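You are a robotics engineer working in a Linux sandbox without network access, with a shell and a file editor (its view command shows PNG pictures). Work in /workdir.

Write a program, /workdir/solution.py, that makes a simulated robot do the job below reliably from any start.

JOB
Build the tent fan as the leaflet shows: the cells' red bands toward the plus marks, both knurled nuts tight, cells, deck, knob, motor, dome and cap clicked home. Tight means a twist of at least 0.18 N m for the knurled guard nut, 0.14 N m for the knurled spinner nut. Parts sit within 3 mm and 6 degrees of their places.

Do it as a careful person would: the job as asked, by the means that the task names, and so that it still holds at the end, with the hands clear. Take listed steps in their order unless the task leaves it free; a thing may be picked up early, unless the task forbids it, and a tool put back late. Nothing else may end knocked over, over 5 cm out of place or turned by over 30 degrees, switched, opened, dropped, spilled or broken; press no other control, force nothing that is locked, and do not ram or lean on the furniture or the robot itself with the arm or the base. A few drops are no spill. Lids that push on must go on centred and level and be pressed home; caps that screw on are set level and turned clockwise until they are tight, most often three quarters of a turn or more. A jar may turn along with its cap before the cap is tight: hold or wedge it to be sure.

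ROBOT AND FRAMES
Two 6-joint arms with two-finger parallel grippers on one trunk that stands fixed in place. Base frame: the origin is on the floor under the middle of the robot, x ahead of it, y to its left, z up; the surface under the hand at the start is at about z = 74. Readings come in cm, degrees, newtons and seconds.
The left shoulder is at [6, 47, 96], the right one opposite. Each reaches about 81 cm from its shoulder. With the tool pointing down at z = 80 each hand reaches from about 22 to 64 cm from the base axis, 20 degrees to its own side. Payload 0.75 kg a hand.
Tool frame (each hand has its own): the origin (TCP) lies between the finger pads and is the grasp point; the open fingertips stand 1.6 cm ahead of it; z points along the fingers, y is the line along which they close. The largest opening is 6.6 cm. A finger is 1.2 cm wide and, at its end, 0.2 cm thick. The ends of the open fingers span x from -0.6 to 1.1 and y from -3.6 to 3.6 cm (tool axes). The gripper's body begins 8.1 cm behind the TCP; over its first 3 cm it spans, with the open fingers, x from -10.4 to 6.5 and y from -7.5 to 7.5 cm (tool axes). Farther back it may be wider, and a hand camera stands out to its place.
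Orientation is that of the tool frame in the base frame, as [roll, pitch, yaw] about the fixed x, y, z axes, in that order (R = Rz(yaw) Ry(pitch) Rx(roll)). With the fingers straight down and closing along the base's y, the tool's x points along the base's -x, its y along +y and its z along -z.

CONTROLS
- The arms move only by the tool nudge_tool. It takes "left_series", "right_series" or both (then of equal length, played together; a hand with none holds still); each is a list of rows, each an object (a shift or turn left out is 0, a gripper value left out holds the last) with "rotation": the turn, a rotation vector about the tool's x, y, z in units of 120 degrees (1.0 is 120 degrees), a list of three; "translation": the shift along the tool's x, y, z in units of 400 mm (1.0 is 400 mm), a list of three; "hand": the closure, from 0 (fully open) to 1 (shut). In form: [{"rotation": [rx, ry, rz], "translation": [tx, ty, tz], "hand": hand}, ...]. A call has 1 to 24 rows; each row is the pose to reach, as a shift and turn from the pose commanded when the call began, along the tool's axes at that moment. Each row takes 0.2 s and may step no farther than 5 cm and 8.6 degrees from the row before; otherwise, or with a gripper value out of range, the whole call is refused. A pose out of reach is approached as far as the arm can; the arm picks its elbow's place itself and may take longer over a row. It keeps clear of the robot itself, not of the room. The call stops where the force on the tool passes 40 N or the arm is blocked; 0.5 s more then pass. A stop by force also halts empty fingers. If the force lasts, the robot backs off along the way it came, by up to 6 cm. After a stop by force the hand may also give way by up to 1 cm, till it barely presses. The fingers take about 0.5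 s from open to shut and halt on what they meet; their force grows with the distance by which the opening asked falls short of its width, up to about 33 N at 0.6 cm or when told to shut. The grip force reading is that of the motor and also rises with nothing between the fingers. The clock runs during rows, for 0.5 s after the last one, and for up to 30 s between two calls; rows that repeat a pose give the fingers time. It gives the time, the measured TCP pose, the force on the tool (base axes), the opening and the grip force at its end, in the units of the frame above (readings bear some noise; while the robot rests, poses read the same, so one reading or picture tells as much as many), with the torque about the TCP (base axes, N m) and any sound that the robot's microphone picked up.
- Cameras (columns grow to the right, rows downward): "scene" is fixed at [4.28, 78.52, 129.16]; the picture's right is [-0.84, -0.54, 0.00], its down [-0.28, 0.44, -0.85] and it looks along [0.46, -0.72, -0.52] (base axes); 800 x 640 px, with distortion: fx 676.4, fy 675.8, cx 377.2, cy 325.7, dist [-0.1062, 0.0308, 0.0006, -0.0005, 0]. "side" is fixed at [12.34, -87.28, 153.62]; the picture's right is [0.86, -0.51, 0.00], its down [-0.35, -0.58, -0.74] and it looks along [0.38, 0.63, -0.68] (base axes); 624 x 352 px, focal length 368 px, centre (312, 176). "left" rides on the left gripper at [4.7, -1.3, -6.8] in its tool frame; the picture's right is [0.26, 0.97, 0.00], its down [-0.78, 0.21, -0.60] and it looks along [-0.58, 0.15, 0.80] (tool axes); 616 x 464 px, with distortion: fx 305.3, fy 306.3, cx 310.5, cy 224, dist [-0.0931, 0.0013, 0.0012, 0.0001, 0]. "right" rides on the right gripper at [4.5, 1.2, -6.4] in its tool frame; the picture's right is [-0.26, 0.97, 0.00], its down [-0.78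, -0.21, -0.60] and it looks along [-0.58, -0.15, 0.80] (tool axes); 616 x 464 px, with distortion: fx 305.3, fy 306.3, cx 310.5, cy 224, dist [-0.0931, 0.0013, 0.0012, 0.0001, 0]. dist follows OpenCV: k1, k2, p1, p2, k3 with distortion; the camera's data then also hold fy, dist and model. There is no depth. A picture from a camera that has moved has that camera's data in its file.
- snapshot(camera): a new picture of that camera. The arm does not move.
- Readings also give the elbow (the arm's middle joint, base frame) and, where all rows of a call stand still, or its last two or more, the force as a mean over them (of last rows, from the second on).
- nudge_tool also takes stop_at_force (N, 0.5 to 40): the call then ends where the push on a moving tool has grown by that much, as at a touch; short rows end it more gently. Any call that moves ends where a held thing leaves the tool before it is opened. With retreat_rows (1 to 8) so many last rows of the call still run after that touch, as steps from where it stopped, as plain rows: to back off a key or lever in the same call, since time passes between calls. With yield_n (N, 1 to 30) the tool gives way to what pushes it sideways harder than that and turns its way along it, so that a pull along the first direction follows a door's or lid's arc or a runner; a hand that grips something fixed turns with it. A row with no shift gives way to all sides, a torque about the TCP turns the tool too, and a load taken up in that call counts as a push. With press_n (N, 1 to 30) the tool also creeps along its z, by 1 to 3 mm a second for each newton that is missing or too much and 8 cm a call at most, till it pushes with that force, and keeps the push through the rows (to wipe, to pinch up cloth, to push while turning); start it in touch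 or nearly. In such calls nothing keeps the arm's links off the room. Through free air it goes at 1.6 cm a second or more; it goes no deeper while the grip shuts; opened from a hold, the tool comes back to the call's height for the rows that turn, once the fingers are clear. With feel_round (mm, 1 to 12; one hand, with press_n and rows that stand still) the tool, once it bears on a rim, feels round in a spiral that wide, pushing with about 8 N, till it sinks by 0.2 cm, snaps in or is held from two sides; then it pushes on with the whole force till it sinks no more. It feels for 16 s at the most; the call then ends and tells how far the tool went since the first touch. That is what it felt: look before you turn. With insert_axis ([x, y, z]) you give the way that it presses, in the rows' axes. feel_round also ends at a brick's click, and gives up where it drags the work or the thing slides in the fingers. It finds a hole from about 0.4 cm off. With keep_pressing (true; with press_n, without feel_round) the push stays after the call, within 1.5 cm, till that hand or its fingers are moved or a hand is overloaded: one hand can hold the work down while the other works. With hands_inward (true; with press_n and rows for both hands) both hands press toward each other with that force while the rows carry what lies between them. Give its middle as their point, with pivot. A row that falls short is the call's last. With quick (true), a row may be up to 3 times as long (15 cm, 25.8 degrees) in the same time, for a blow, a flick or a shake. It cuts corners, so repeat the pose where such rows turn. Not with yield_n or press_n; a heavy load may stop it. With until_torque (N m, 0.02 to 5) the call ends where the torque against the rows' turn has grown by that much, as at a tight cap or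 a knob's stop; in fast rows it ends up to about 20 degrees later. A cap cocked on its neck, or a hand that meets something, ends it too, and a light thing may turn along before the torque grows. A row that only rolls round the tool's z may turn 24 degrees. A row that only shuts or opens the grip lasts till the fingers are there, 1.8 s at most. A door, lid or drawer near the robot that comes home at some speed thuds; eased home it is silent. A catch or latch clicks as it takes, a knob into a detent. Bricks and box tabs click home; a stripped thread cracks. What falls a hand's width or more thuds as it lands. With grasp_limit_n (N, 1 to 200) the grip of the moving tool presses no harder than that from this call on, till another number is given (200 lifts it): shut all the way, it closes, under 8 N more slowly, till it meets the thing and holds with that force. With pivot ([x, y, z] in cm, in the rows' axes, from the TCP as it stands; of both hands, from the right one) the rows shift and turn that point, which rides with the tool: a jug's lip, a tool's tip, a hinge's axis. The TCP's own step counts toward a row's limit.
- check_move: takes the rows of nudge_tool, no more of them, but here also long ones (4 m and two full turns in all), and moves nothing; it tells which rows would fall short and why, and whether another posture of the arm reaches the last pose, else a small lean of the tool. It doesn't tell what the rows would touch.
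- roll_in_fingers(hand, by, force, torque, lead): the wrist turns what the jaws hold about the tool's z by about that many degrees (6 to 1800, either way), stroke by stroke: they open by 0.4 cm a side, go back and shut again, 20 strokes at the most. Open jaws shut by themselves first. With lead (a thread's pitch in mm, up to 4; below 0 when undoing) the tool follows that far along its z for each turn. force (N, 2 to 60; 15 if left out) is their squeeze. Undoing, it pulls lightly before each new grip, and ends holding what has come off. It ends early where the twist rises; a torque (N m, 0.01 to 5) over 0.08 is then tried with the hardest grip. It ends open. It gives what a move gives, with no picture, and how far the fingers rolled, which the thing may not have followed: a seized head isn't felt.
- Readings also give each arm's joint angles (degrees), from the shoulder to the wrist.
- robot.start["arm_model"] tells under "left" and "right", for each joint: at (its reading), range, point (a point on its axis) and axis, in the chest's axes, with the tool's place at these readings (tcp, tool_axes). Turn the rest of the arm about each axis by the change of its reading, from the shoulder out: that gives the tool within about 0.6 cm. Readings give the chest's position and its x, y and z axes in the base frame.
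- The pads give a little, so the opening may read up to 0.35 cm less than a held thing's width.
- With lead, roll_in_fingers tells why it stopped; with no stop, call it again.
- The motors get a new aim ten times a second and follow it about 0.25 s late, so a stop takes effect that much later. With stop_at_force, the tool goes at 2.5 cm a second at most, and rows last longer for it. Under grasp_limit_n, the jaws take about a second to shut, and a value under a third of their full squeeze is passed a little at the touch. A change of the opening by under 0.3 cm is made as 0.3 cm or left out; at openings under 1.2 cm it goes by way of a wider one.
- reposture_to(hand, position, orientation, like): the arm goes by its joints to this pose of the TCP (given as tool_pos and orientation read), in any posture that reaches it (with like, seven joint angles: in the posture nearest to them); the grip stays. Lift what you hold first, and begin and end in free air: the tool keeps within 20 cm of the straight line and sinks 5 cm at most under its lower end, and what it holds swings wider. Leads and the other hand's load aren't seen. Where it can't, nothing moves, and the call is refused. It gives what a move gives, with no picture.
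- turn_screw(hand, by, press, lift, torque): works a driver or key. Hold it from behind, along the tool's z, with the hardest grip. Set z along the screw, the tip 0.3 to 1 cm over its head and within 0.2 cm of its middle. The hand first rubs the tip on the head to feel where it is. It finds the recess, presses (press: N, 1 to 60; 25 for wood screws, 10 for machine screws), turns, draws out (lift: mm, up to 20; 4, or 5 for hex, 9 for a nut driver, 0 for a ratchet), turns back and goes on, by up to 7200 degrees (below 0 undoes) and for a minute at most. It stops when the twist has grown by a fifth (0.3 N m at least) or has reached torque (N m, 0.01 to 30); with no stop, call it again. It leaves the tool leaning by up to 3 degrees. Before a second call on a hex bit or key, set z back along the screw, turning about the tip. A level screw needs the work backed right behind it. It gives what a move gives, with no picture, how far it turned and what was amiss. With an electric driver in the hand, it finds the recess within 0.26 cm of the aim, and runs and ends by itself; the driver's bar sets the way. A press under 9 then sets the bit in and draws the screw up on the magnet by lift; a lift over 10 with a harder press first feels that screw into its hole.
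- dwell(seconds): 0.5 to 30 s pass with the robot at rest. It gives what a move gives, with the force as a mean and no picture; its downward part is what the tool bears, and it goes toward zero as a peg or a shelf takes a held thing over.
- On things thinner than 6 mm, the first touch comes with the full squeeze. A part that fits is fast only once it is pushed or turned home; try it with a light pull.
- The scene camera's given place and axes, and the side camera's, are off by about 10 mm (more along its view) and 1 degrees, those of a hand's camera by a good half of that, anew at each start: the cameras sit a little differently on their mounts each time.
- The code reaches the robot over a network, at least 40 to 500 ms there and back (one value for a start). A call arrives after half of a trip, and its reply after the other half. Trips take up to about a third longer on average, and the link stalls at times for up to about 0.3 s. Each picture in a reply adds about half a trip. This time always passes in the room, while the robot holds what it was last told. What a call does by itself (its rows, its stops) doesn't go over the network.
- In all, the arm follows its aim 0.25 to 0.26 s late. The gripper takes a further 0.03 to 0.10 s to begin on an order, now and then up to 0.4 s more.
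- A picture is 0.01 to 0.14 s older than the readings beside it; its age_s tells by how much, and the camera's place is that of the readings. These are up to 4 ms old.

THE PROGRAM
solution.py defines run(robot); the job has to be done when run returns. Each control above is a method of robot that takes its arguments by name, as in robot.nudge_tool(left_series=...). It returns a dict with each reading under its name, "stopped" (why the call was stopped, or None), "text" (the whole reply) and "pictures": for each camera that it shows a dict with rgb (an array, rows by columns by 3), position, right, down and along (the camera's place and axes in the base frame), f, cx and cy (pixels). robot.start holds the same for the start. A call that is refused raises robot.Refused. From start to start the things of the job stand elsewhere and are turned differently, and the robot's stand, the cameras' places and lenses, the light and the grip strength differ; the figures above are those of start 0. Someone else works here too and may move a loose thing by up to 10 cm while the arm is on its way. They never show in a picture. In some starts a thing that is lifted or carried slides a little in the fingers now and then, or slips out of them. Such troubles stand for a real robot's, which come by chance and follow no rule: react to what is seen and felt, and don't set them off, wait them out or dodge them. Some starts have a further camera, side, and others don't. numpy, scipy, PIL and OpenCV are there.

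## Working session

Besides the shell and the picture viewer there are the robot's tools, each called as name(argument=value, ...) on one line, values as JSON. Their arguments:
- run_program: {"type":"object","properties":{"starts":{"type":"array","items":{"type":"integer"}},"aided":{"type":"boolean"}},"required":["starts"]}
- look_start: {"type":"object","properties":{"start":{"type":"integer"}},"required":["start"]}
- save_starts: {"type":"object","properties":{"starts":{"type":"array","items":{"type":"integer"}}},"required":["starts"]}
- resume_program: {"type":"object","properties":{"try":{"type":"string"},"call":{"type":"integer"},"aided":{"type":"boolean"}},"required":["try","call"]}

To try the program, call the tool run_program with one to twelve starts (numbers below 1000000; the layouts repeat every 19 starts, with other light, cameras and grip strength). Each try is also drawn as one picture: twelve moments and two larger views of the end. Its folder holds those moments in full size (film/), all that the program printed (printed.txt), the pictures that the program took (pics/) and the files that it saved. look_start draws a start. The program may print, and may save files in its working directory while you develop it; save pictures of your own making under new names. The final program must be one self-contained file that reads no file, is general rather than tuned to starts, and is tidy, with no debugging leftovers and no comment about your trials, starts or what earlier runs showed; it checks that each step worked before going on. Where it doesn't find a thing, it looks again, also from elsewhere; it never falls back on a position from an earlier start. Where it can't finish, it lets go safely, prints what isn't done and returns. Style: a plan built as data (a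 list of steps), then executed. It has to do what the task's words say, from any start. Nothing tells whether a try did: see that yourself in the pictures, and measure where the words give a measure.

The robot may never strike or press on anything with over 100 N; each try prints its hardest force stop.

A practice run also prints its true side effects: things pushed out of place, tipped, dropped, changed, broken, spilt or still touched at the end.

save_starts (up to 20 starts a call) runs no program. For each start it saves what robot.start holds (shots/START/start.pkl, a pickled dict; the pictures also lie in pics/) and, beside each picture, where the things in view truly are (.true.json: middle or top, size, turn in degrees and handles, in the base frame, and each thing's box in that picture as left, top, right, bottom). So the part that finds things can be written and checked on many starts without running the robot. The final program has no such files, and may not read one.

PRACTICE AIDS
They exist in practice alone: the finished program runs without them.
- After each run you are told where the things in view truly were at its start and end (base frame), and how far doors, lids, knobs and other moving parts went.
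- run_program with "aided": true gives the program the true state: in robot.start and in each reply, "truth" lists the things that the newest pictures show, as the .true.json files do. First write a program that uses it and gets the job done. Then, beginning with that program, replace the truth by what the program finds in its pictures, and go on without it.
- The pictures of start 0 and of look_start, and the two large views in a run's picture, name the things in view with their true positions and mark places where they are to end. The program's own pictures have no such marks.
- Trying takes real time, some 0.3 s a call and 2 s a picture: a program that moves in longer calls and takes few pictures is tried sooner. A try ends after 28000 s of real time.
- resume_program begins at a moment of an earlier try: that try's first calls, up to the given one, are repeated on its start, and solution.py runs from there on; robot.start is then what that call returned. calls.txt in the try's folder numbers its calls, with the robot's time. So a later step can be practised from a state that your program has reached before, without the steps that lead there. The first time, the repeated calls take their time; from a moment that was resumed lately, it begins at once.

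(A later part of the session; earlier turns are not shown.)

```bash
cd /workdir && cp solution.py tmp/solution_058.py && cp -r src tmp/src_058 && tail -62 runs/058_start2012/calls.txt | awk '{printf "%s:%s:%s ", $1,$2,substr($4,1,4)}'; echo; ls runs/058_start2012/pics | grep png | tail -22 | tr '\n' ' '; ls runs/058_start2012
```

```text
463:659.5:nudg 464:662.0:nudg 465:662.1:snap 466:664.7:nudg 467:669.3:nudg 468:670.7:nudg 469:670.7:snap 470:672.0:nudg 471:672.0:snap 472:673.0:nudg 473:673.0:snap 474:673.9:nudg 475:674.7:nudg 476:676.0:nudg 477:677.0:nudg 478:677.0:snap 479:682.8:nudg 480:687.3:nudg 481:691.9:nudg 482:696.5:nudg 483:699.0:nudg 484:700.0:nudg 485:701.5:nudg 486:703.0:nudg 487:703.0:snap 488:704.2:nudg 489:705.0:nudg 490:706.5:nudg 491:711.1:nudg 492:712.2:nudg 493:713.8:nudg 494:714.8:nudg 495:716.0:nudg 496:720.7:nudg 497:721.7:nudg 498:724.5:nudg 499:724.5:snap 500:726.2:nudg 501:729.2:nudg 502:733.4:nudg 503:733.5:snap 504:736.1:nudg 505:736.2:snap 506:740.2:nudg 507:744.0:nudg 508:748.6:nudg 509:750.5:nudg 510:750.5:snap 511:751.4:nudg 512:751.5:snap 513:752.5:nudg 514:752.5:snap 515:753.4:nudg 516:754.2:nudg 517:755.7:nudg 518:756.7:nudg 519:757.7:nudg 520:758.7:nudg 521:759.9:nudg 522:761.9:nudg 523:766.5:nudg 524:767.2:nudg 
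469_right.png 473_right.png 476_right.png 478_right.png 481_right.png 486_right.png 490_right.png 492_right.png 494_right.png 507_right.png 511_left.png 515_left.png 517_left.png 519_left.png 524_left.png 534_left.png 546_right.png 551_left.png 553_left.png 558_right.png 560_right.png 562_right.png calls.txt
film
film.png
pics
printed.txt
solution.py
```

View /workdir/runs/058_start2012/film.png

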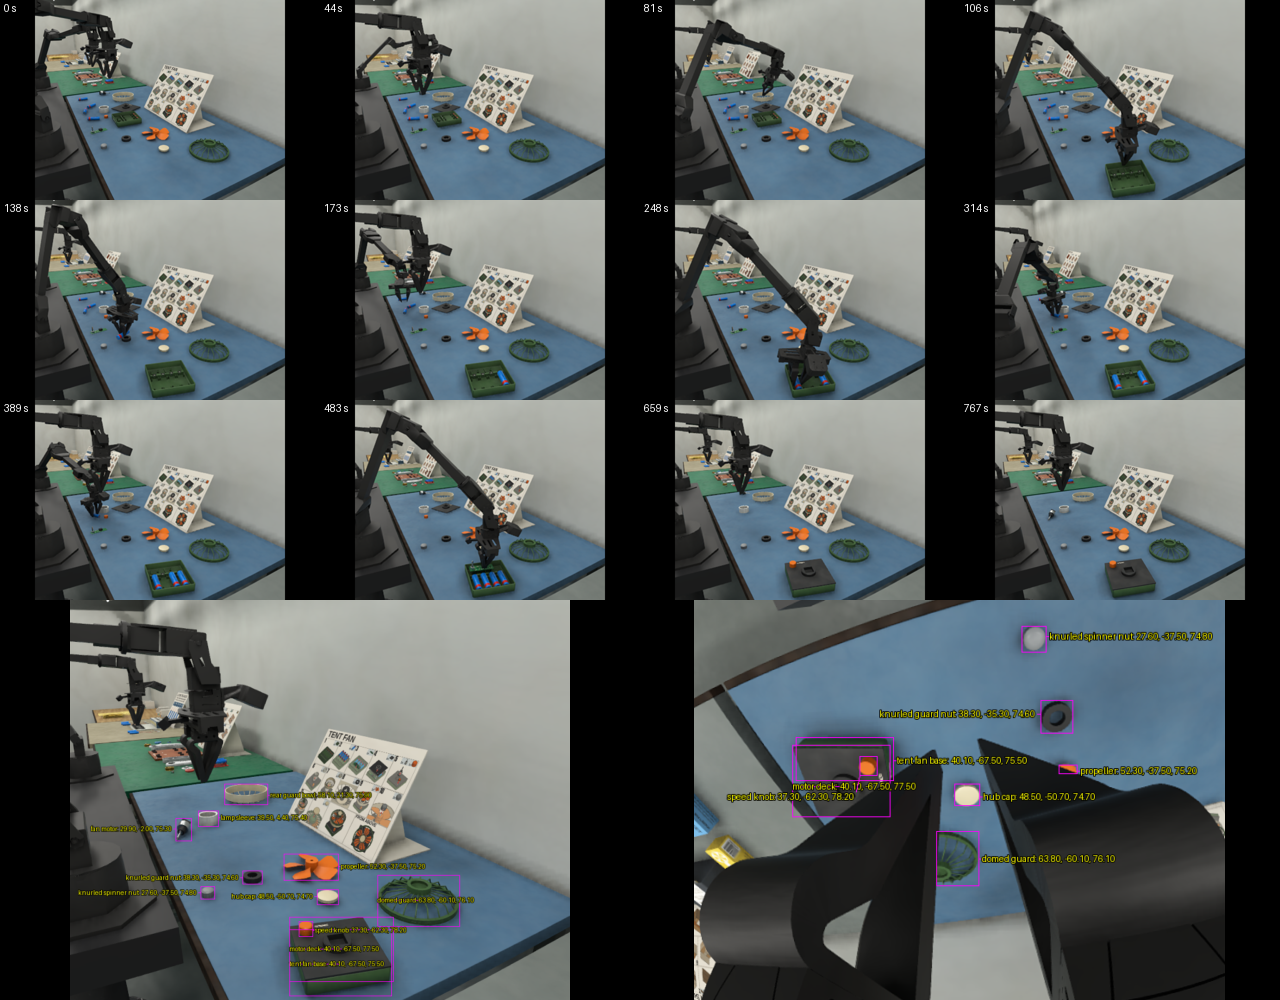

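```bash
cd /workdir; wc -l src/*.py solution.py; cat src/g_motion.py
```

```text
    94 src/a_geom.py
   137 src/b_mesh.py
   113 src/c_parts.py
   148 src/d_vision.py
    57 src/e_arm.py
   107 src/ex_lib.py
   157 src/f_belief.py
   172 src/g_motion.py
   108 src/h_search.py
   206 src/i_sight.py
    87 src/j_room.py
    72 src/k_grasps.py
   145 src/l_bench.py
   254 src/m_moves.py
   332 src/n_fit.py
   102 src/o_plan.py
  2184 solution.py
  4475 total


# ---------------------------------------------------------------- moving a hand

OPENING = 6.6
DESCENT = 0.25
TIPS = np.array([0.3, 0.0, 1.55])
# Degrees that each joint gives for a newton metre; the rolling joints bear no load in a push.
GIVE = np.array([0.0, 1 / 4.6, 1 / 3.95, 0.0, 1 / 2.0, 0.0])
DROOP = np.array([0.0, 0.35, 0.0, 0.0, 0.0, 0.0])


class Trouble(Exception):
    """Something did not go as planned."""


def reachable(q, spare=0.0):
    return ((q > USABLE[:, 0] + spare) & (q < USABLE[:, 1] - spare)).all()


def play(side, q):
    """How far friction lets each joint trail its command, either way (degrees)."""
    reach = norm((carry(forward(side, q), -11 * Z) - shoulder(side))[:2])
    return np.array([0.09, 0.06 + 0.016 * reach, 0.42, 0.2, 0.24, 0.13])


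def between(side, start, end, pace):
    """Joint angles from start (left out) to end, in steps that a row may take."""
    count = 1
    while True:
        path = [start + (end - start) * share for share in np.linspace(0, 1, count + 1)]
        tools = [forward(side, q) for q in path]
        longest = max(max(np.divide(gap(a, b), (pace, 1.8 * pace))) for a, b in zip(tools, tools[1:]))
        if longest <= 1:
            return path[1:]
        count = math.ceil(count * longest)


class Hand(Arm):
    """Moves one arm, taking up the play of its joints, and keeps the belief in step with its readings."""

    def __init__(self, robot, belief, side, sounds):
        super().__init__(belief, side)
        self.robot, self.sounds, self.closure, self.load, self.table_tone = robot, sounds, 0.0, None, None
        self.read(robot.start)
        self.lag = DROOP.copy()
        self.aim = self.q - self.lag
        self.mount = inv(forward(side, self.q)) @ Picture(robot.start["pictures"][side]).told
        self.camera.local = self.mount.copy()

    def read(self, reply):
        axes = Rotation.from_euler("xyz", reply[f"{self.side}_orientation"], degrees=True).as_matrix()
        self.moved_to(pose(reply[f"{self.side}_tool_pos"], axes))
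        self.width = reply[f"{self.side}_gripper_width"]
        self.force, self.twist = reply[f"{self.side}_ft_force"][2], reply[f"{self.side}_ft_torque"][2]

    def call(self, control, **arguments):
        try:
            reply = getattr(self.robot, control)(**arguments)
        except self.robot.Refused as refusal:
            raise Trouble(f"{control} was refused: {refusal}") from refusal
        for line in re.findall(r"^heard:.*", reply["text"], re.MULTILINE):
            self.sounds.update(re.findall(r"snap|pop", line))
        return reply

    def command(self, aims, **options):
        """Plays these joint commands as rows, and tells why they were stopped, if they were."""
        for first in range(0, len(aims), 20):
            origin, chunk = inv(forward(self.side, self.aim)), aims[first:first + 20]
            steps = [pose_step(origin @ forward(self.side, aim)) for aim in chunk]
            rows = [dict(translation=(step[:3] / 40).tolist(), rotation=(np.degrees(step[3:]) / 120).tolist(),
                         hand=self.closure) for step in steps]
            reply = self.call("nudge_tool", **{f"{self.side}_series": rows}, **options)
            self.read(reply)
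            self.aim = chunk[-1]
            if reply["stopped"] or np.abs(self.aim - self.q).max() > 12:
                self.aim, self.lag = self.q, DROOP.copy()
                return reply["stopped"] or "it fell short"
        return None

    def lag_after(self, start, goal):
        """How far the joints trail their commands once they have made this move."""
        return np.where(np.abs(goal - start) < 0.06, self.lag, DROOP - np.sign(goal - start) * play(self.side, goal))

    def aims_through(self, goals, pace):
        """Commands that make the readings pass through these joint angles, and slowly come to the last."""
        aims, q = [self.aim], self.q
        for goal in goals:
            lag = self.lag_after(q, goal)
            if np.abs(lag - self.lag).max() > 0.8:
                aims += between(self.side, aims[-1], q - lag, 4.5)
            aims += between(self.side, aims[-1], goal - lag, min(pace, 2.0) if goal is goals[-1] else pace)
            q, self.lag = goal, lag
        return aims[1:]

    def follow(self, goals, pace=4.0):
        """Goes through these joint angles in free air."""
        stopped = self.command(self.aims_through(goals, pace))
        if stopped:
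            raise Trouble(f"the {self.side} arm was stopped: {stopped}")
        self.aim = self.q - self.lag

    def line_to(self, tool):
        count = 1 + int(max(np.divide(gap(self.local, tool), (2.0, 6.0))))
        goals = [self.joints_for(blend(self.local, tool, (k + 1) / count)) for k in range(count)]
        if not all(reachable(q, -3) for q in goals):
            raise Trouble(f"the {self.side} arm cannot reach")
        return goals

    def go(self, tool, pace=2.0):
        self.follow(self.line_to(tool), pace)

    def land(self, tool):
        """A move that may end early, at a touch."""
        self.command(self.aims_through(self.line_to(tool), 2.0), stop_at_force=15)

    def creep(self, tool, point=TIPS):
        """A last small move of a point of the tool: the two joints with least friction take up its sideways error."""
        miss, light = carry(tool, point) - carry(self.local, point), [0, 4]
        goal = self.joints_for(shifted(self.local, miss[2] * Z))
        steps = self.local[:3, :3] @ (adjoint(pose(-point)) @ jacobian(self.side, self.q))[:3, light]
        goal[light] += np.linalg.lstsq(steps[:2], miss[:2], rcond=0.1)[0]
        self.follow([goal], 1.0)

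    def descend(self, depth):
        """Comes down in short steps until the tool bears on something; the elbow is braced against that."""
        top = self.local[2, 3]
        for gone in np.arange(1, depth / DESCENT + 1) * DESCENT:
            goal = self.joints_for(shifted(self.local, -DESCENT * Z))
            lag = self.lag_after(self.q, goal)
            lag[2] = -0.8 * play(self.side, self.q)[2]
            aim, self.lag = self.aim + goal - self.q + self.lag - lag, lag
            if self.command([aim] * 2) or self.local[2, 3] > top - gone + (0.3 if self.force > 5 else 0.6):
                break

    def aim_for(self, tool, force):
        """The command with which the tool bears straight down at this pose with so many newtons."""
        goal = self.joints_for(tool)
        torque = -force * tool[2, :3] @ jacobian(self.side, goal)[:3] / math.radians(1) / 100
        return goal - self.lag + GIVE * torque

    def push(self, tool, force=0.0):
        """Makes for a pose that may be blocked, and bears down there; a push that collapses has lost its command."""
        aim, height, before = self.aim_for(tool, force), self.local[2, 3], self.force
        self.command(between(self.side, self.aim, aim, 0.4) + [aim])
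        if self.force < min(force, before) - 12 and self.local[2, 3] >= height:
            self.aim, self.lag = self.q, DROOP.copy()

    def relax(self, force=0.0):
        """Brings the command to where the joints are, so that nothing but this push makes them drift."""
        self.lag = DROOP.copy()
        self.command([self.aim_for(self.local, force)] * 2)

    def roll(self, degrees, step, about=(0, 0, 0), **options):
        """Turns about the tool's z through this point, on top of whatever push there is."""
        start, count = forward(self.side, self.aim) @ pose(about), math.ceil(abs(degrees) / step)
        return self.command([inverse(self.side, start @ turn(Z, degrees * (k + 1) / count) @ inv(pose(about)))
                             for k in range(count)], **options)

    def open_to(self, width):
        self.closure = float(np.clip(1 - width / OPENING, 0, 1))
        self.command([self.aim] * 2)

    def shut(self, force):
        self.closure = 1.0
        self.command([self.aim] * 3, grasp_limit_n=force)

    def snapshot(self):
        picture = Picture(self.call("snapshot", camera=self.side)["pictures"][self.side], self.table_tone)
        self.table_tone, self.fingers.shape = picture.table_tone, finger_shape(self.width)
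        self.moved_to(picture.told @ inv(self.mount))
        return picture
```

```bash
cd /workdir; cat src/o_plan.py; cat src/m_moves.py
```

```text
# ---------------------------------------------------------------- the plan

Step = namedtuple("Step", "name action arguments", defaults=((),))
ATTEMPTS = 6


def fitting_of(name, *seat, **more):
    return Step(f"fit {name}", fit_part, (Seat(*seat, **more),))


def screwing_of(name, *seat, **more):
    fitting = fitting_of(name, *seat, **more)
    return fitting, Step(f"tighten {name}", tighten, fitting.arguments)


PLAN = [
    Step("see how the cameras sit", find_cameras),
    Step("find the parts", survey),
    Step("choose where to build", choose_site),
    Step("bring the base there", place_base),
    *(fitting_of(f"cell {bay + 1}", "cell", pose((CELL_BAYS[bay], 1.88, 1.5)) @ turn(X, -90), 4.5, 1.2, 0.95, 0,
                 room=0.5, lean=lean, presses=["cell"]) for bay, lean in ((0, -0.2), (3, 0.2), (1, 0), (2, 0))),
    fitting_of("the speed board", "board", pose((1.2, -4.3, 1.15)), 4.0, 0.6, 0.25, 4, room=0.5, presses=["cell"]),
    fitting_of("the deck", "deck", pose(2.6 * Z), 4.8, 1.5, 0.2, 0, presses=["deck"]),
    fitting_of("the knob", "knob", pose((4.2, -4.3, 3.5)), 4.0, 0.85, 0.5, 0, presses=["knob", "deck"]),
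    fitting_of("the motor", "motor", pose(3.4 * Z), 4.0, 1.0, 0.5, 0, wiggle=5, presses=["motor", "knob"]),
    fitting_of("the sleeve", "sleeve", pose(3.4 * Z), 10.0, 1.0, 0.5, 4, presses=["motor"]),
    fitting_of("the guard bowl", "bowl", pose(6.4 * Z), 7.0, 1.6, 0.6, 4),
    *screwing_of("the guard nut", "nut", pose(6.66 * Z), 6.8, 1.45, THREAD + 0.38, 4, twist=0.18),
    fitting_of("the propeller", "propeller", pose(8.35 * Z), 6.4, 3.35, 0.3, 4, wiggle=12, presses=["propeller"], spare=1),
    *screwing_of("the spinner nut", "spinner", pose(10.75 * Z), 4.0, 0.95, THREAD + 0.25, 4, twist=0.14),
    fitting_of("the dome", "dome", pose(9.73 * Z), 4.5, 0.5, 0.35, 12, presses=["dome"], spare=1),
    fitting_of("the cap", "cap", pose(13.33 * Z), 3.7, 0.65, 0.4, 0, presses=["cap"], spare=1),
    Step("press everything home", press_home),
]


def free_fingers(hand):
    """Opens the fingers, unless they hold a load, and lifts them away from what they were at."""
    if hand.closure == 1 and not hand.load:
        hand.open_to(max(hand.width + 0.6, 1.6))
    if hand.local[2, 3] < TABLE + 19:
        hand.follow([raised(hand, hand.local, height) for height in (1.5, 3.0, 4.5)], 2.0)


def recover(bench):
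    """Frees the hands after a trouble, and sets down what they still hold."""
    for hand in bench.hands:
        hand.relax()
        if hand.load and not holds(bench, hand):
            hand.load.fallen = True
            hand.load.rest_on_table(bench.belief, hand.load.world(), ANYWHERE)
            hand.load = None
        free_fingers(hand)
        if hand.load:
            set_down(bench, hand)
    if bench.base.placed and all(distances(bench.base.middle(), part) > 5 for part in bench.loose()[1:]):
        locate(bench, bench.base)


def clear_hand(bench, hand):
    """Lowers what a hand still holds onto whatever is under it, lets go and draws back."""
    if hand.load:
        hand.land(shifted(hand.local, (TABLE - carry(hand.load.world(), hand.load.shape.points)[:, 2].min()) * Z))
        hand.load.rest_on_table(bench.belief, hand.load.world(), NUDGED)
        hand.load = None
    free_fingers(hand)
    bench.park(hand)


def attempt(name, action):
    """Tells whether an action ran to its end."""
    try:
        action()
    except (Trouble, ValueError) as trouble:
        print(f"{name}: {trouble}")
        return False
    return True


def carry_out(bench, step):
    for _ in range(ATTEMPTS):
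        if attempt(step.name, lambda: step.action(bench, *step.arguments)):
            return True
        if not any(attempt("recover", lambda: recover(bench)) for _ in range(3)):
            break
    return False


def execute(bench, plan):
    undone = list(plan)
    while undone and carry_out(bench, undone[0]):
        undone.pop(0)
    for hand in bench.hands:
        attempt("clear the hands", lambda: clear_hand(bench, hand))
    print("Not done: " + "; ".join(step.name for step in undone) if undone else "The fan is built.")


def run(robot):
    execute(Bench(robot), PLAN)


# ---------------------------------------------------------------- picking up, putting down, making room

SPOTS = np.array([(x, y, TABLE) for x in range(24, 70, 2) for y in range(-70, 71, 2)], float)
PITCHES = (0, -15, 15, -25, 25, -35, 35, -42, 42, -50, 50)
SITE_RADIUS = 9.3


def shows_load(view):
    return any(view.shows(view.hand.load) or view.track(view.hand.load, leeway) for leeway in (2.0, 4.0))


def holds(bench, hand):
    """Whether the load is still in the fingers; a thin wall between them has to be seen."""
    width = GRIPS[hand.load.kind].width
    return hand.width > min(width - 0.7, 1.0) if width > 1 else shows_load(bench.look(hand))


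def in_hand(bench, hand):
    """Takes a view, which has to show the load in the fingers."""
    view = bench.look(hand)
    if hand.width < GRIPS[hand.load.kind].width - 0.7 or not shows_load(view):
        raise Trouble(f"the {hand.load.kind} is not in the fingers as it was")
    return view


def pick(bench, hand, part, tool):
    planned, grip = part.world(), GRIPS[part.kind]

    def grasp():
        """Follows what is seen of the part; where that is taken by something round, its spin does not count."""
        seen = part.world()
        unspun = pose(seen[:3, 3], aligning(planned[:3, 2], seen[:3, 2]) @ planned[:3, :3])
        return (seen if part.period == 360 else unspun) @ inv(planned) @ tool
    hand.open_to(open_width(part))
    bench.travel(hand, hand.joints_for(tool @ pose(-6 * Z)))
    for back in (2.5, 1.0, 0.3):
        if not bench.look(hand).has(part) or gap(grasp(), tool)[0] > 1.2:
            bench.belief.loosen(part, PERCHED)
            raise Trouble(f"the {part.kind} is not where it was")
        hand.go(grasp() @ pose(-back * Z))
    hand.land(grasp())
    hand.shut(grip.force)
    if abs(hand.width - grip.width + 0.1) > 0.5:
        part.failed_grasps.append(inv(planned) @ tool)
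        raise Trouble(f"the fingers missed the {part.kind}")
    bench.belief.attach(part, hand)
    bench.belief.loosen(part, SLID)
    hand.load, part.fallen = part, False
    hand.go(shifted(hand.local, 2.5 * Z))
    view = in_hand(bench, hand)
    if part.kind == "motor":
        part.local = part.local @ turn(Z, max(range(-45, 45, 3), key=lambda yaw: view.plug_share(part, yaw)))
        bench.belief.loosen(part, SLID)
        view.track(part)


def withdraw(hand, distance):
    """Backs off along the fingers, as nearly as the arm's reach allows."""
    backs = np.linspace(0, distance, 2 + distance // 2)[1:]
    hand.follow([raised(hand, hand.local @ pose(-back * Z), 0) for back in backs], 2.0)


def put(bench, hand, frame):
    part = hand.load
    bench.travel(hand, hand.joints_for(shifted(frame, 2.5 * Z) @ inv(part.local)))
    shows_load(bench.look(hand))
    tool = frame @ inv(part.local)
    hand.go(shifted(tool, 1.2 * Z))
    hand.land(shifted(tool, 0.3 * Z))
    hand.push(shifted(tool, max(hand.local[2, 3] - tool[2, 3] - 0.8, -0.2) * Z))
    hand.push(hand.local)
    hand.open_to(open_width(part))
    hand.load = None
    part.rest_on_table(bench.belief, part.world(), NUDGED)
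    withdraw(hand, 5)


def footprint(part):
    """The radius of the room that a part needs on the table, with that for the fingers."""
    across = norm((part.shape.points - part.shape.middle) @ part.rests[0][:2, :3].T, axis=1).max()
    return max(across + 0.7, GRIPS[part.kind].width / 2 + 3)


def distances(places, part):
    return cKDTree(carry(part.world(), part.shape.cloud)[:, :2]).query(np.asarray(places)[..., :2])[0]


def blockers(bench, part, place):
    return [other for other in bench.loose() if other is not part and distances(place, other) < footprint(part)]


def crowding(bench, part):
    """For each spot, the cost of moving what is in this part's way there; off the table it is endless."""
    radius, room = footprint(part), np.array([bench.table.room(spot) for spot in SPOTS])
    cost = np.where(room > radius - 0.5, np.maximum(12 - room, 0) / 4, math.inf)
    for other in bench.loose():
        if other is not part:
            short = radius - distances(SPOTS, other)
            cost += (short > 0) * (5 + other.shape.radius / 3) + np.clip(short + 2, 0, 2) / 5
    return cost


def choose_site(bench):
    """Chooses the arm that builds and the place where it does so with the least moving about."""
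    best, crowded = math.inf, crowding(bench, bench.base)
    late = [part for part in bench.parts if KINDS.index(part.kind) > KINDS.index("bowl")]
    crowded += sum(3.0 * (distances(SPOTS, part) < 17) for part in late)
    for hand in bench.hands:
        cost = crowded + (np.abs(reach_to(hand, SPOTS) - 43) / 5) ** 3 + np.maximum(28 - np.abs(SPOTS[:, 1]), 0) / 2
        cost += sum(3.0 for part in bench.parts if reach_to(hand, part.middle()) > 68)
        if cost.min() < best:
            best, bench.builder, bench.site = cost.min(), hand, SPOTS[cost.argmin()]
    if best == math.inf:
        raise Trouble("there is no room to build")


def remoteness(bench, part, places, reclining):
    """How much is left to do with a part that lies there before the builder can use it."""
    reach, from_site = reach_to(bench.builder, places), norm((places - bench.site)[..., :2], axis=-1)
    cost = np.interp(reach, (26, 34, 52, 57, 57.5, 68, 69, 120), (8, 0, 0, 1.5, 8, 11, 17, 22))
    if part is bench.base:
        return np.where(from_site < 1.5, 0, 9 + cost)
    if part.kind == "motor" and reclining:
        cost = np.interp(reach, (26, 44, 54, 60, 68, 69, 120), (32, 25, 21, 21, 26, 32, 37))
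    return cost + np.maximum(21 - from_site, 0) / 3 + np.where(from_site < SITE_RADIUS + footprint(part), 99, 0)


def destinations(bench, hand, part, spoken_for, free):
    """The best few poses in which this hand might put a part down, with their costs."""
    crowded, reach, options = crowding(bench, part), reach_to(hand, SPOTS), []
    for place, radius in spoken_for:
        crowded[norm((SPOTS - place)[:, :2], axis=1) < radius + footprint(part) - 1] = math.inf
    if free:
        crowded[crowded > 5] = math.inf
    for rest in part.rests[::2]:
        cost = crowded + remoteness(bench, part, SPOTS, lying(rest)) + norm(SPOTS - part.middle(), axis=1) / 50
        rank = cost + np.interp(reach, (24, 30, 57, 70, 72), (99, 0, 0, 5, 99))
        if lying(rest) and not hand.load:
            rank[norm(SPOTS - part.middle(), axis=1) < 6] = math.inf
        for _ in range(7):
            index = rank.argmin()
            if rank[index] > 90:
                break
            inward = yaw_of(shoulder(bench.builder.side) - SPOTS[index])
            for yaw in range(-180, 180, 15):
                frame = pose(SPOTS[index], yaw=inward + yaw) @ rest
                frame[:2, 3] += SPOTS[index, :2] - carry(frame, part.shape.middle)[:2]
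                options.append((frame, cost[index] + (abs(yaw) / 15 if part.kind == "motor" and lying(rest) else 0)))
            rank[norm(SPOTS - SPOTS[index], axis=1) < 5] = math.inf
    return options


def landing(hand, part, grasp, options, points):
    """The cheapest of these poses for a part so held; one that is stood up may lean a little and settle."""
    def eased(frame, cost):
        pointing = (frame @ grasp)[:3, 2]
        over = angle(pointing, -Z) - 47
        if over > 0 and lying(part.world()) and not lying(frame):
            edge = frame[:3, 3] + 1.3 * unit(pointing * (1, 1, 0))
            frame, cost = pose(edge) @ turn(np.cross(Z, pointing), min(over, 12)) @ pose(-edge) @ frame, cost + over / 4
        return frame, cost

    def cost_there(frame):
        cost = posture_cost(hand, frame @ grasp)
        return cost if cost == math.inf else cost + room_cost(frame @ grasp, open_width(part), points)
    upmost = min(part.twins(np.eye(4)), key=lambda twin: (part.rests[0] @ twin @ grasp)[2, 2])
    options = [(frame @ upmost if lying(frame) else frame, cost) for frame, cost in options]
    return cheapest([eased(*option) for option in options if (option[0] @ grasp)[2, 2] < -0.45], cost_there)


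def set_down(bench, hand):
    part = hand.load
    frame, _ = landing(hand, part, inv(part.local), destinations(bench, hand, part, (), True), bench.points())
    if frame is None:
        raise Trouble(f"there is no place to put the {part.kind} down")
    put(bench, hand, frame)


def plan_move(bench, part, spoken_for, points, worst):
    """The hand, its pose at the part and the part's next pose, or None if all cost more than worst."""
    best, movable = None, [other for other in bench.loose() if other is not bench.base]
    clear = points if spoken_for[1:] else bench.points(part, *movable)
    for hand in bench.hands:
        reach = reach_to(hand, part.middle())
        options = destinations(bench, hand, part, spoken_for, len(spoken_for) > 1) if reach < 84 else []
        least = min((cost for _, cost in options), default=math.inf)
        grasps = [(tool, cost + posture_cost(hand, tool)) for tool, cost in grasps_of(part, PITCHES) if options]
        for tool, cost in sorted(grasps, key=lambda grasp: grasp[1]):
            if cost + least >= worst:
                break
            cost += room_cost(tool, open_width(part), points)
            if cost + least < worst:
                cheap = [(frame, there) for frame, there in options if cost + there < worst]
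                frame, there = landing(hand, part, inv(part.world()) @ tool, cheap, clear)
                if cost + there < worst:
                    best, worst = (hand, tool, frame), cost + there
    return best


def move(bench, part, spoken_for=()):
    """Takes a part to a better place, or else moves away one of the parts that hinder this."""
    plan = plan_move(bench, part, spoken_for, bench.points(part), 90)
    if plan:
        hand, tool, frame = plan
        claim = carry(frame, part.shape.middle), footprint(part)
        in_the_way = blockers(bench, part, claim[0])
    else:
        claim = part.middle(), footprint(part) + 3
        in_the_way = sorted((other for other in bench.loose() if other is not part and distances(claim[0], other) < 13
                             and not (other is bench.base and other.placed)), key=lambda other: distances(claim[0], other))
    if plan and not in_the_way:
        pick(bench, hand, part, tool)
        put(bench, hand, frame)
    elif in_the_way and len(spoken_for) < 2:
        locate(bench, in_the_way[0])
        move(bench, in_the_way[0], (*spoken_for, claim))
    else:
        raise Trouble(f"neither hand can move the {part.kind}")


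def place_base(bench):
    for _ in range(10):
        locate(bench, bench.base)
        if norm((bench.base.middle() - bench.site)[:2]) < 3:
            bench.base.placed = True
            return
        move(bench, bench.base)
    raise Trouble("the base does not get to its place")


def seating(bench, part, seat, grasp):
    """Of the twins of a seat, the one that suits the builder best with this grasp, and its cost."""
    def askew(tool):
        facing_in = max(-tool[:3, 0] @ seat.frame[:3, 3], 0)
        return angle(tool[:3, 2], seat.lean * X - Z) / 3 + facing_in / 2
    return cheapest([(twin, askew(twin @ grasp)) for twin in part.twins(seat.frame)],
                    lambda twin: posture_cost(bench.builder, bench.base.world() @ twin @ grasp))


def fetch(bench, part, seat):
    """Gets a part into the builder's fingers from straight above, moving it first if need be."""
    hand = bench.builder
    for _ in range(8):
        locate(bench, part)
        points, back = bench.points(part), inv(part.world())
        grasps = [(tool, cost + posture_cost(hand, tool)) for tool, cost in grasps_of(part, (0,))]
        tool, cost = cheapest(grasps, lambda tool: room_cost(tool, open_width(part), points)
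                              + seating(bench, part, seat, back @ tool)[1])
        if cost < 14:
            return pick(bench, hand, part, tool)
        move(bench, part)
    raise Trouble(f"the {part.kind} does not get within reach")
```

```bash
cd /workdir; ls; d=$(ls -d */058_start2012 2>/dev/null || ls -d 058*2012*); echo $d; sed -n 470,530p $d/calls.txt | cut -c1-260; ls $d/pics | tail -40; cat $d/printed.txt
```

```text
build.py
crop.py
dev.py
mont.py
pics
py
runs
shots
solution.py
src
start0
tmp
runs/058_start2012
470 672.0 s nudge_tool
471 672.0 s snapshot
472 673.0 s nudge_tool
473 673.0 s snapshot
474 673.9 s nudge_tool
475 674.7 s nudge_tool
476 676.0 s nudge_tool
477 677.0 s nudge_tool
478 677.0 s snapshot
479 682.8 s nudge_tool
480 687.3 s nudge_tool
481 691.9 s nudge_tool
482 696.5 s nudge_tool
483 699.0 s nudge_tool
484 700.0 s nudge_tool
485 701.5 s nudge_tool
486 703.0 s nudge_tool
487 703.0 s snapshot
488 704.2 s nudge_tool
489 705.0 s nudge_tool
490 706.5 s nudge_tool
491 711.1 s nudge_tool
492 712.2 s nudge_tool
493 713.8 s nudge_tool
494 714.8 s nudge_tool
495 716.0 s nudge_tool
496 720.7 s nudge_tool
497 721.7 s nudge_tool
498 724.5 s nudge_tool
499 724.5 s snapshot
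500 726.2 s nudge_tool
501 729.2 s nudge_tool
502 733.4 s nudge_tool
503 733.5 s snapshot
504 736.1 s nudge_tool
505 736.2 s snapshot
506 740.2 s nudge_tool
507 744.0 s nudge_tool
508 748.6 s nudge_tool
509 750.5 s nudge_tool
510 750.5 s snapshot
511 751.4 s nudge_tool
512 751.5 s snapshot
513 752.5 s nudge_tool
514 752.5 s snapshot
515 753.4 s nudge_tool
516 754.2 s nudge_tool
517 755.7 s nudge_tool
518 756.7 s nudge_tool
519 757.7 s nudge_tool
520 758.7 s nudge_tool
521 759.9 s nudge_tool
522 761.9 s nudge_tool
523 766.5 s nudge_tool
524 767.2 s nudge_tool
476_right.json
476_right.png
478_right.json
478_right.png
481_right.json
481_right.png
486_right.json
486_right.png
490_right.json
490_right.png
492_right.json
492_right.png
494_right.json
494_right.png
507_right.json
507_right.png
511_left.json
511_left.png
515_left.json
515_left.png
517_left.json
517_left.png
519_left.json
519_left.png
524_left.json
524_left.png
534_left.json
534_left.png
546_right.json
546_right.png
551_left.json
551_left.png
553_left.json
553_left.png
558_right.json
558_right.png
560_right.json
560_right.png
562_right.json
562_right.png
fit the deck: the deck is not where it was
fit the motor: the left arm was stopped: it fell short
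fit the motor: the fingers missed the motor
recover: nudge_tool was refused: row 1 steps farther than a row can; nothing moved
recover: nudge_tool was refused: row 1 steps farther than a row can; nothing moved
recover: nudge_tool was refused: row 1 steps farther than a row can; nothing moved
Not done: fit the motor; fit the sleeve; fit the guard bowl; fit the guard nut; tighten the guard nut; fit the propeller; fit the spinner nut; tighten the spinner nut; fit the dome; fit the cap; press everything home
```

```bash
cd /workdir; cat src/e_arm.py src/k_grasps.py src/l_bench.py
```

```text
# ---------------------------------------------------------------- arm kinematics

SIDE = {"left": -1, "right": 1}
UPPER_ARM, FOREARM, HAND, ELBOW_BEND = 30.59, 30.0, 19.97, 11.25
USABLE = np.array([[-169, 169], [-98, 70], [23, 172], [-169, 169], [15, 120], [-169, 169]])
DOWN = np.diag([-1.0, 1.0, -1.0])


def shoulder(side):
    return np.array([6.0, -47.0 * SIDE[side], 96.0])


def about_z(degrees):
    c, s = math.cos(math.radians(degrees)), math.sin(math.radians(degrees))
    return np.array([[c, -s, 0], [s, c, 0], [0, 0, 1]])


def about_y(degrees):
    c, s = math.cos(math.radians(degrees)), math.sin(math.radians(degrees))
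    return np.array([[c, 0, s], [0, 1, 0], [-s, 0, c]])


def chain(side, q):
    """The tool's pose, and a point on each joint's axis with that axis."""
    sign, top = SIDE[side], shoulder(side)
    waist = about_z(sign * q[0])
    elbow = top + waist @ about_y(q[1] + ELBOW_BEND)[:, 2] * UPPER_ARM
    forearm = waist @ about_y(q[1] + q[2]) @ about_z(sign * q[3])
    wrist = elbow + forearm[:, 2] * FOREARM
    tool = np.eye(4)
    tool[:3, :3] = forearm @ about_y(q[4]) @ about_z(sign * q[5])
    tool[:3, 3] = wrist + tool[:3, 2] * HAND
    axes = [sign * Z, waist[:, 1], waist[:, 1], sign * forearm[:, 2], forearm[:, 1], sign * tool[:3, 2]]
    return tool, np.array([top, top, elbow, wrist, wrist, wrist]), np.array(axes)


def forward(side, q):
    return chain(side, q)[0]


def inverse(side, tool):
    """Joint angles for a tool pose, elbow up and wrist bent down; out of reach, the arm is stretched."""
    sign, wrist = SIDE[side], tool[:3, 3] - tool[:3, 2] * HAND - shoulder(side)
    bend = math.acos(np.clip((wrist @ wrist - UPPER_ARM ** 2 - FOREARM ** 2) / (2 * UPPER_ARM * FOREARM), -1, 1))
    lean = angle(wrist, Z) - yaw_of((UPPER_ARM + FOREARM * math.cos(bend), FOREARM * math.sin(bend)))
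    q2, q3 = lean - ELBOW_BEND, math.degrees(bend) + ELBOW_BEND
    rest = (about_z(yaw_of(wrist)) @ about_y(q2 + q3)).T @ tool[:3, :3]
    return np.array([sign * yaw_of(wrist), q2, q3, sign * yaw_of(rest[:, 2]), angle(rest[:, 2], Z),
                     sign * yaw_of((-rest[2, 0], rest[2, 1]))])


def jacobian(side, q):
    """Step of the tool, in its own axes, for a degree of each joint."""
    tool, points, axes = chain(side, q)
    return math.radians(1) * np.hstack([np.cross(axes, tool[:3, 3] - points) @ tool[:3, :3], axes @ tool[:3, :3]]).T



# ---------------------------------------------------------------- choosing grasps

# width and force: between the fingers; height: of the fingertips on the upright part; middle: where on
# its axis a lying part is taken; places: x, y and the yaw at which the fingers close along y.
Grip = namedtuple("Grip", "width force height middle places")
ACROSS = [(0, 0, yaw) for yaw in range(0, 180, 15)]
WALLS = [(x, -6.345, 0) for x in (-4.4, -2.2, 0, 2.2, 4.4)] + list(product((-6.345, 6.345), (-4.4, -3.4, 1.8), [90]))
RIM = [(*carry(turn(Z, yaw), (0, -7.4, 0))[:2], yaw) for yaw in range(0, 360, 15)]
GRIPS = dict(
    base=Grip(0.31, 200, 1.6, None, WALLS), cell=Grip(1.8, 25, 0.0, 0.0, ACROSS),
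    board=Grip(1.34, 25, 0.42, None, [(-1.02, 0, 0)]), deck=Grip(4.8, 200, 0.95, None, ACROSS),
    knob=Grip(2.2, 25, 0.25, 0.7, ACROSS), motor=Grip(3.3, 200, 1.4, 2.1, ACROSS),
    sleeve=Grip(5.74, 15, 1.2, 1.4, ACROSS), bowl=Grip(0.31, 200, 2.3, None, RIM),
    nut=Grip(4.14, 25, 0.2, 0.6, ACROSS), propeller=Grip(3.0, 25, 1.45, None, ACROSS),
    spinner=Grip(2.56, 25, 0.2, 0.7, ACROSS), dome=Grip(4.8, 200, 3.35, None, ACROSS),
    cap=Grip(4.2, 25, 0.83, 0.95, ACROSS))
MARGIN = 0.55
# How far a grasp of a lying part may lean sideways, and how far the fingertips then reach past its axis.
LEANS = ((0, 0.45), (12, 0.45), (24, 0.45), (31, 0.38), (38, 0.3), (43, 0.25), (47, 0.2))


def open_width(part):
    return min(GRIPS[part.kind].width + 2 * MARGIN, OPENING)


def grasps_of(part, pitches):
    """Poses of the tool for taking a part where it is, each with a cost for its lean, its lever and its failures."""
    grip, frame = GRIPS[part.kind], part.world()

    def failures(tool):
        return sum(max(np.divide(gap(frame @ failed, tool), (1.5, 20))) < 1 for failed in part.failed_grasps)
    if lying(frame):
        middle, yaw = carry(frame, Z * grip.middle), yaw_of(frame[:3, 2])
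        holds = [(pose(middle, DOWN, yaw + flip) @ turn(X, sign * roll) @ pose(depth * Z), roll / 5)
                 for flip, sign in product((0, 180), (1, -1)) for roll, depth in LEANS if roll or sign > 0]
    else:
        holds = [(frame @ pose((x, y, grip.height), DOWN, yaw + flip), math.hypot(x, y) / 1.5)
                 for x, y, yaw in grip.places for flip in (0, 180)]
    grasps = [(hold @ pose(-0.55 * abs(math.sin(math.radians(pitch))) * Z) @ turn(Y, pitch) @ pose(-TIPS),
               cost + abs(pitch) / 10 + (grip.width < 1) * (pitch / 10) ** 2) for hold, cost in holds for pitch in pitches]
    return [(tool, cost + 4 * failures(tool)) for tool, cost in grasps]


def posture_cost(hand, tool):
    """How awkward a pose is for the arm."""
    q = hand.joints_for(tool)
    if not reachable(q, 2):
        return math.inf
    stretch = (q[1] > 62) * (q[1] - 37) + max(45 - q[2], 0) / 10
    return stretch + max(30 - q[4], 0) / 10 + (q[3] / 70) ** 2 + (q[5] / 120) ** 2


def room_cost(tool, width, points):
    """How near the hand comes to other things at a pose and as it backs off from there."""
    room = min(hand_room(tool @ pose(-back * Z), width, points) for back in (0, 1.5, 4))
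    tips = carry(tool, [TIPS + (x, y * (width / 2 + 0.2), 0) for x in (-0.5, 0.5) for y in (-1, 1)])
    scraping = max(TABLE + 0.05 - tips[:, 2].min(), 0)
    return math.inf if room < 0.05 or scraping > 0.5 else 8 * max(0.8 - room, 0) + 12 * scraping


def cheapest(options, extra_cost):
    """The option with the least sum of its own cost and the extra one; options are (thing, cost)."""
    best = None, math.inf
    for thing, cost in sorted(options, key=lambda option: option[1]):
        if cost >= best[1]:
            break
        cost += extra_cost(thing)
        if cost < best[1]:
            best = thing, cost
    return best


# ---------------------------------------------------------------- the bench: hands, parts and looking for them

KINDS = ("base", "cell", "cell", "cell", "cell", "board", "deck", "knob", "motor", "sleeve", "bowl", "nut",
         "propeller", "spinner", "dome", "cap")
CLICKING = ("cell", "deck", "knob", "motor", "dome", "cap")
# Places on the left arm's side at which it looks, round by round; the right arm's are their mirror images.
SURVEY = (((38, 12), (57, 10), (60, 40), (38, 44)), ((48, 56), (32, 28), (50, 26), (66, 22), (48, -3), (32, -2)))
# Guesses of how far a camera sits from its given place, along its own axes.
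MOUNT_ERRORS = list(product((-1.05, -0.35, 0.35, 1.05), (-0.75, 0, 0.75), (-2.2, -1.1, 0, 1.1, 2.2)))


class Bench:
    """All that is known of the work."""

    def __init__(self, robot):
        self.belief, self.sounds = Belief(), Counter()
        self.hands = [Hand(robot, self.belief, side, self.sounds) for side in SIDE]
        self.parts = [self.belief.add(Part(kind), np.zeros((6, 6))) for kind in KINDS]
        self.base, self.table, self.builder, self.site = self.parts[0], None, None, None

    def loose(self, kind=None):
        return [part for part in self.parts if part.parent is None and kind in (None, part.kind)]

    def open_catches(self):
        """How many catches are open: one snaps for each clicking part that goes home, and pops when it lets go."""
        fitted = [part for part in self.parts if part.seat and part.kind in CLICKING]
        return max(len(fitted) + self.sounds["pop"] - self.sounds["snap"], 0)

    def points(self, *left_out):
        """What a hand must keep clear of."""
        clouds = [carry(part.world(), part.shape.cloud) for part in self.parts
                  if part.known and part not in left_out and part.parent not in self.hands]
        return np.concatenate([self.table.wall if self.table else np.zeros((0, 3)), *clouds])

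    def park(self, hand):
        home = pose(shoulder(hand.side) + (20, 0, 6), DOWN)
        if gap(hand.local, home)[0] > 4:
            travel(hand, hand.joints_for(home), self.points())

    def travel(self, hand, goal):
        for other in self.hands:
            if other is not hand:
                self.park(other)
        travel(hand, goal, self.points())

    def look(self, hand, kinds=()):
        """Takes a view, and searches it for these kinds of part and for those that are not where they were."""
        for part in self.parts:
            if part.seat and part.shape in (SHAPES["bowl"], SHAPES["propeller"], SHAPES["dome"]):
                self.belief.loosen(part, spread_of(0.01, (0.05, 0.05, 3.0)))
        view = View(hand, self.parts)
        gone = [part for part in self.loose() if view.edges_of(part)[0] > 25 and not view.has(part)]
        if gone or kinds:
            view.search({part.kind for part in gone} | set(kinds))
        for part in self.loose():
            part.missed = not view.has(part, POOR_FIT) and (part.missed or part in gone)
        return view

    def look_at(self, hand, target, distance, kinds=(), roll=None):
        """Views a place from as straight above as the arm allows, in the part of the picture that the fingers leave."""
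        line, points = hand.mount[:3, :3] @ unit((0, -0.2, 1)), self.points()
        facing, wanted = about_z(yaw_of(target - shoulder(hand.side))), hand.q.copy()
        wanted[5], options = wanted[5] if roll is None else roll, []
        for out, aside, yaw in product((-15, 0, 15, 25, 35), range(-24, 25, 12), range(-165, 166, 15)):
            axes = facing @ about_y(-out) @ spin(X * math.radians(aside)) @ about_z(yaw) @ DOWN
            q = hand.joints_for(pose(target - axes @ (line * distance + hand.mount[:3, 3]), axes))
            if reachable(q, 5):
                options.append((q, max(angle(axes @ line, -Z), 8) + 0.05 * np.abs(q - wanted).sum()
                                + (0 if roll is None else 0.2 * abs(q[5] - roll))))
        q, _ = cheapest(options, lambda q: math.inf if hand_room(hand.tool_at(q), OPENING, points) < 2 else 0)
        if q is None:
            return None
        if not hand.load and hand.closure:
            hand.open_to(OPENING)
        self.travel(hand, q)
        return self.look(hand, kinds)

    def nearer_hand(self, place):
        """The builder if it reaches the place well, or else the hand whose shoulder is nearer."""
        return min(self.hands, key=lambda hand: max(reach_to(hand, place), 55) - (hand is self.builder))


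def reach_to(hand, places):
    return norm(np.asarray(places)[..., :2] - shoulder(hand.side)[:2], axis=-1)


def find_camera(hand):
    """Sees how the camera sits on the hand: of many fits of the fingers, the one that holds best at three openings."""
    shots, turning = [], adjoint(hand.mount)
    for width in (1.8, 4.2, OPENING):
        hand.open_to(width)
        shots.append((hand.snapshot(), [], hand.fingers.shape))

    def fit(shot, frame, spread):
        return fit_edges(*shot, frame, spread, hand.camera.world()[2, :3])
    guesses = [fit(shot, inv(hand.mount @ pose(error)), turning @ spread_of((0.3, 0.3, 0.5), 0.5) @ turning.T).frame
               for shot, error in product(shots[1:], MOUNT_ERRORS)]
    shares = [np.mean([fit(shot, guess, MODEL_NOISE).share for shot in shots]) for guess in guesses]
    if max(shares) < GOOD_FIT:
        raise Trouble(f"the {hand.side} camera does not show the fingers")
    hand.camera.local = inv(guesses[np.argmax(shares)])


def find_cameras(bench):
    for hand in bench.hands:
        find_camera(hand)


def survey(bench):
    """Looks over the table until every part is found; the first round also maps the table."""
    for targets in SURVEY:
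        views = []
        for hand, (x, y) in product(bench.hands, targets):
            missing = {part.kind for part in bench.parts if not part.known}
            if missing or not bench.table:
                views.append(bench.look_at(hand, np.array((x, -SIDE[hand.side] * y, TABLE)), 33,
                                           missing if bench.table else set(KINDS)))
        bench.table = bench.table or Table([view.ground() for view in views if view])
    missing = [part.kind for part in bench.parts if not part.known]
    if missing:
        raise Trouble("found no " + ", no ".join(missing))


def find(bench, part):
    """Makes sure of where a loose part is and how it is turned; failing that, looks for it elsewhere."""
    for distance, roll in ((25, None), (36, None), (28, 90), (28, -90), (None, None), (25, None)):
        if distance is None:
            part.known = False
            survey(bench)
            continue
        hand = bench.nearer_hand(part.middle())
        view = bench.look_at(hand, part.middle(), distance, {part.kind}, roll)
        if view and part.known and view.has(part, SURE_FIT):
            return
    raise Trouble(f"the {part.kind} does not show")


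def locate(bench, part):
    """Finds a part, after all others that have been missed at their places."""
    for other in bench.loose():
        if other.missed and other is not part:
            find(bench, other)
    find(bench, part)
```

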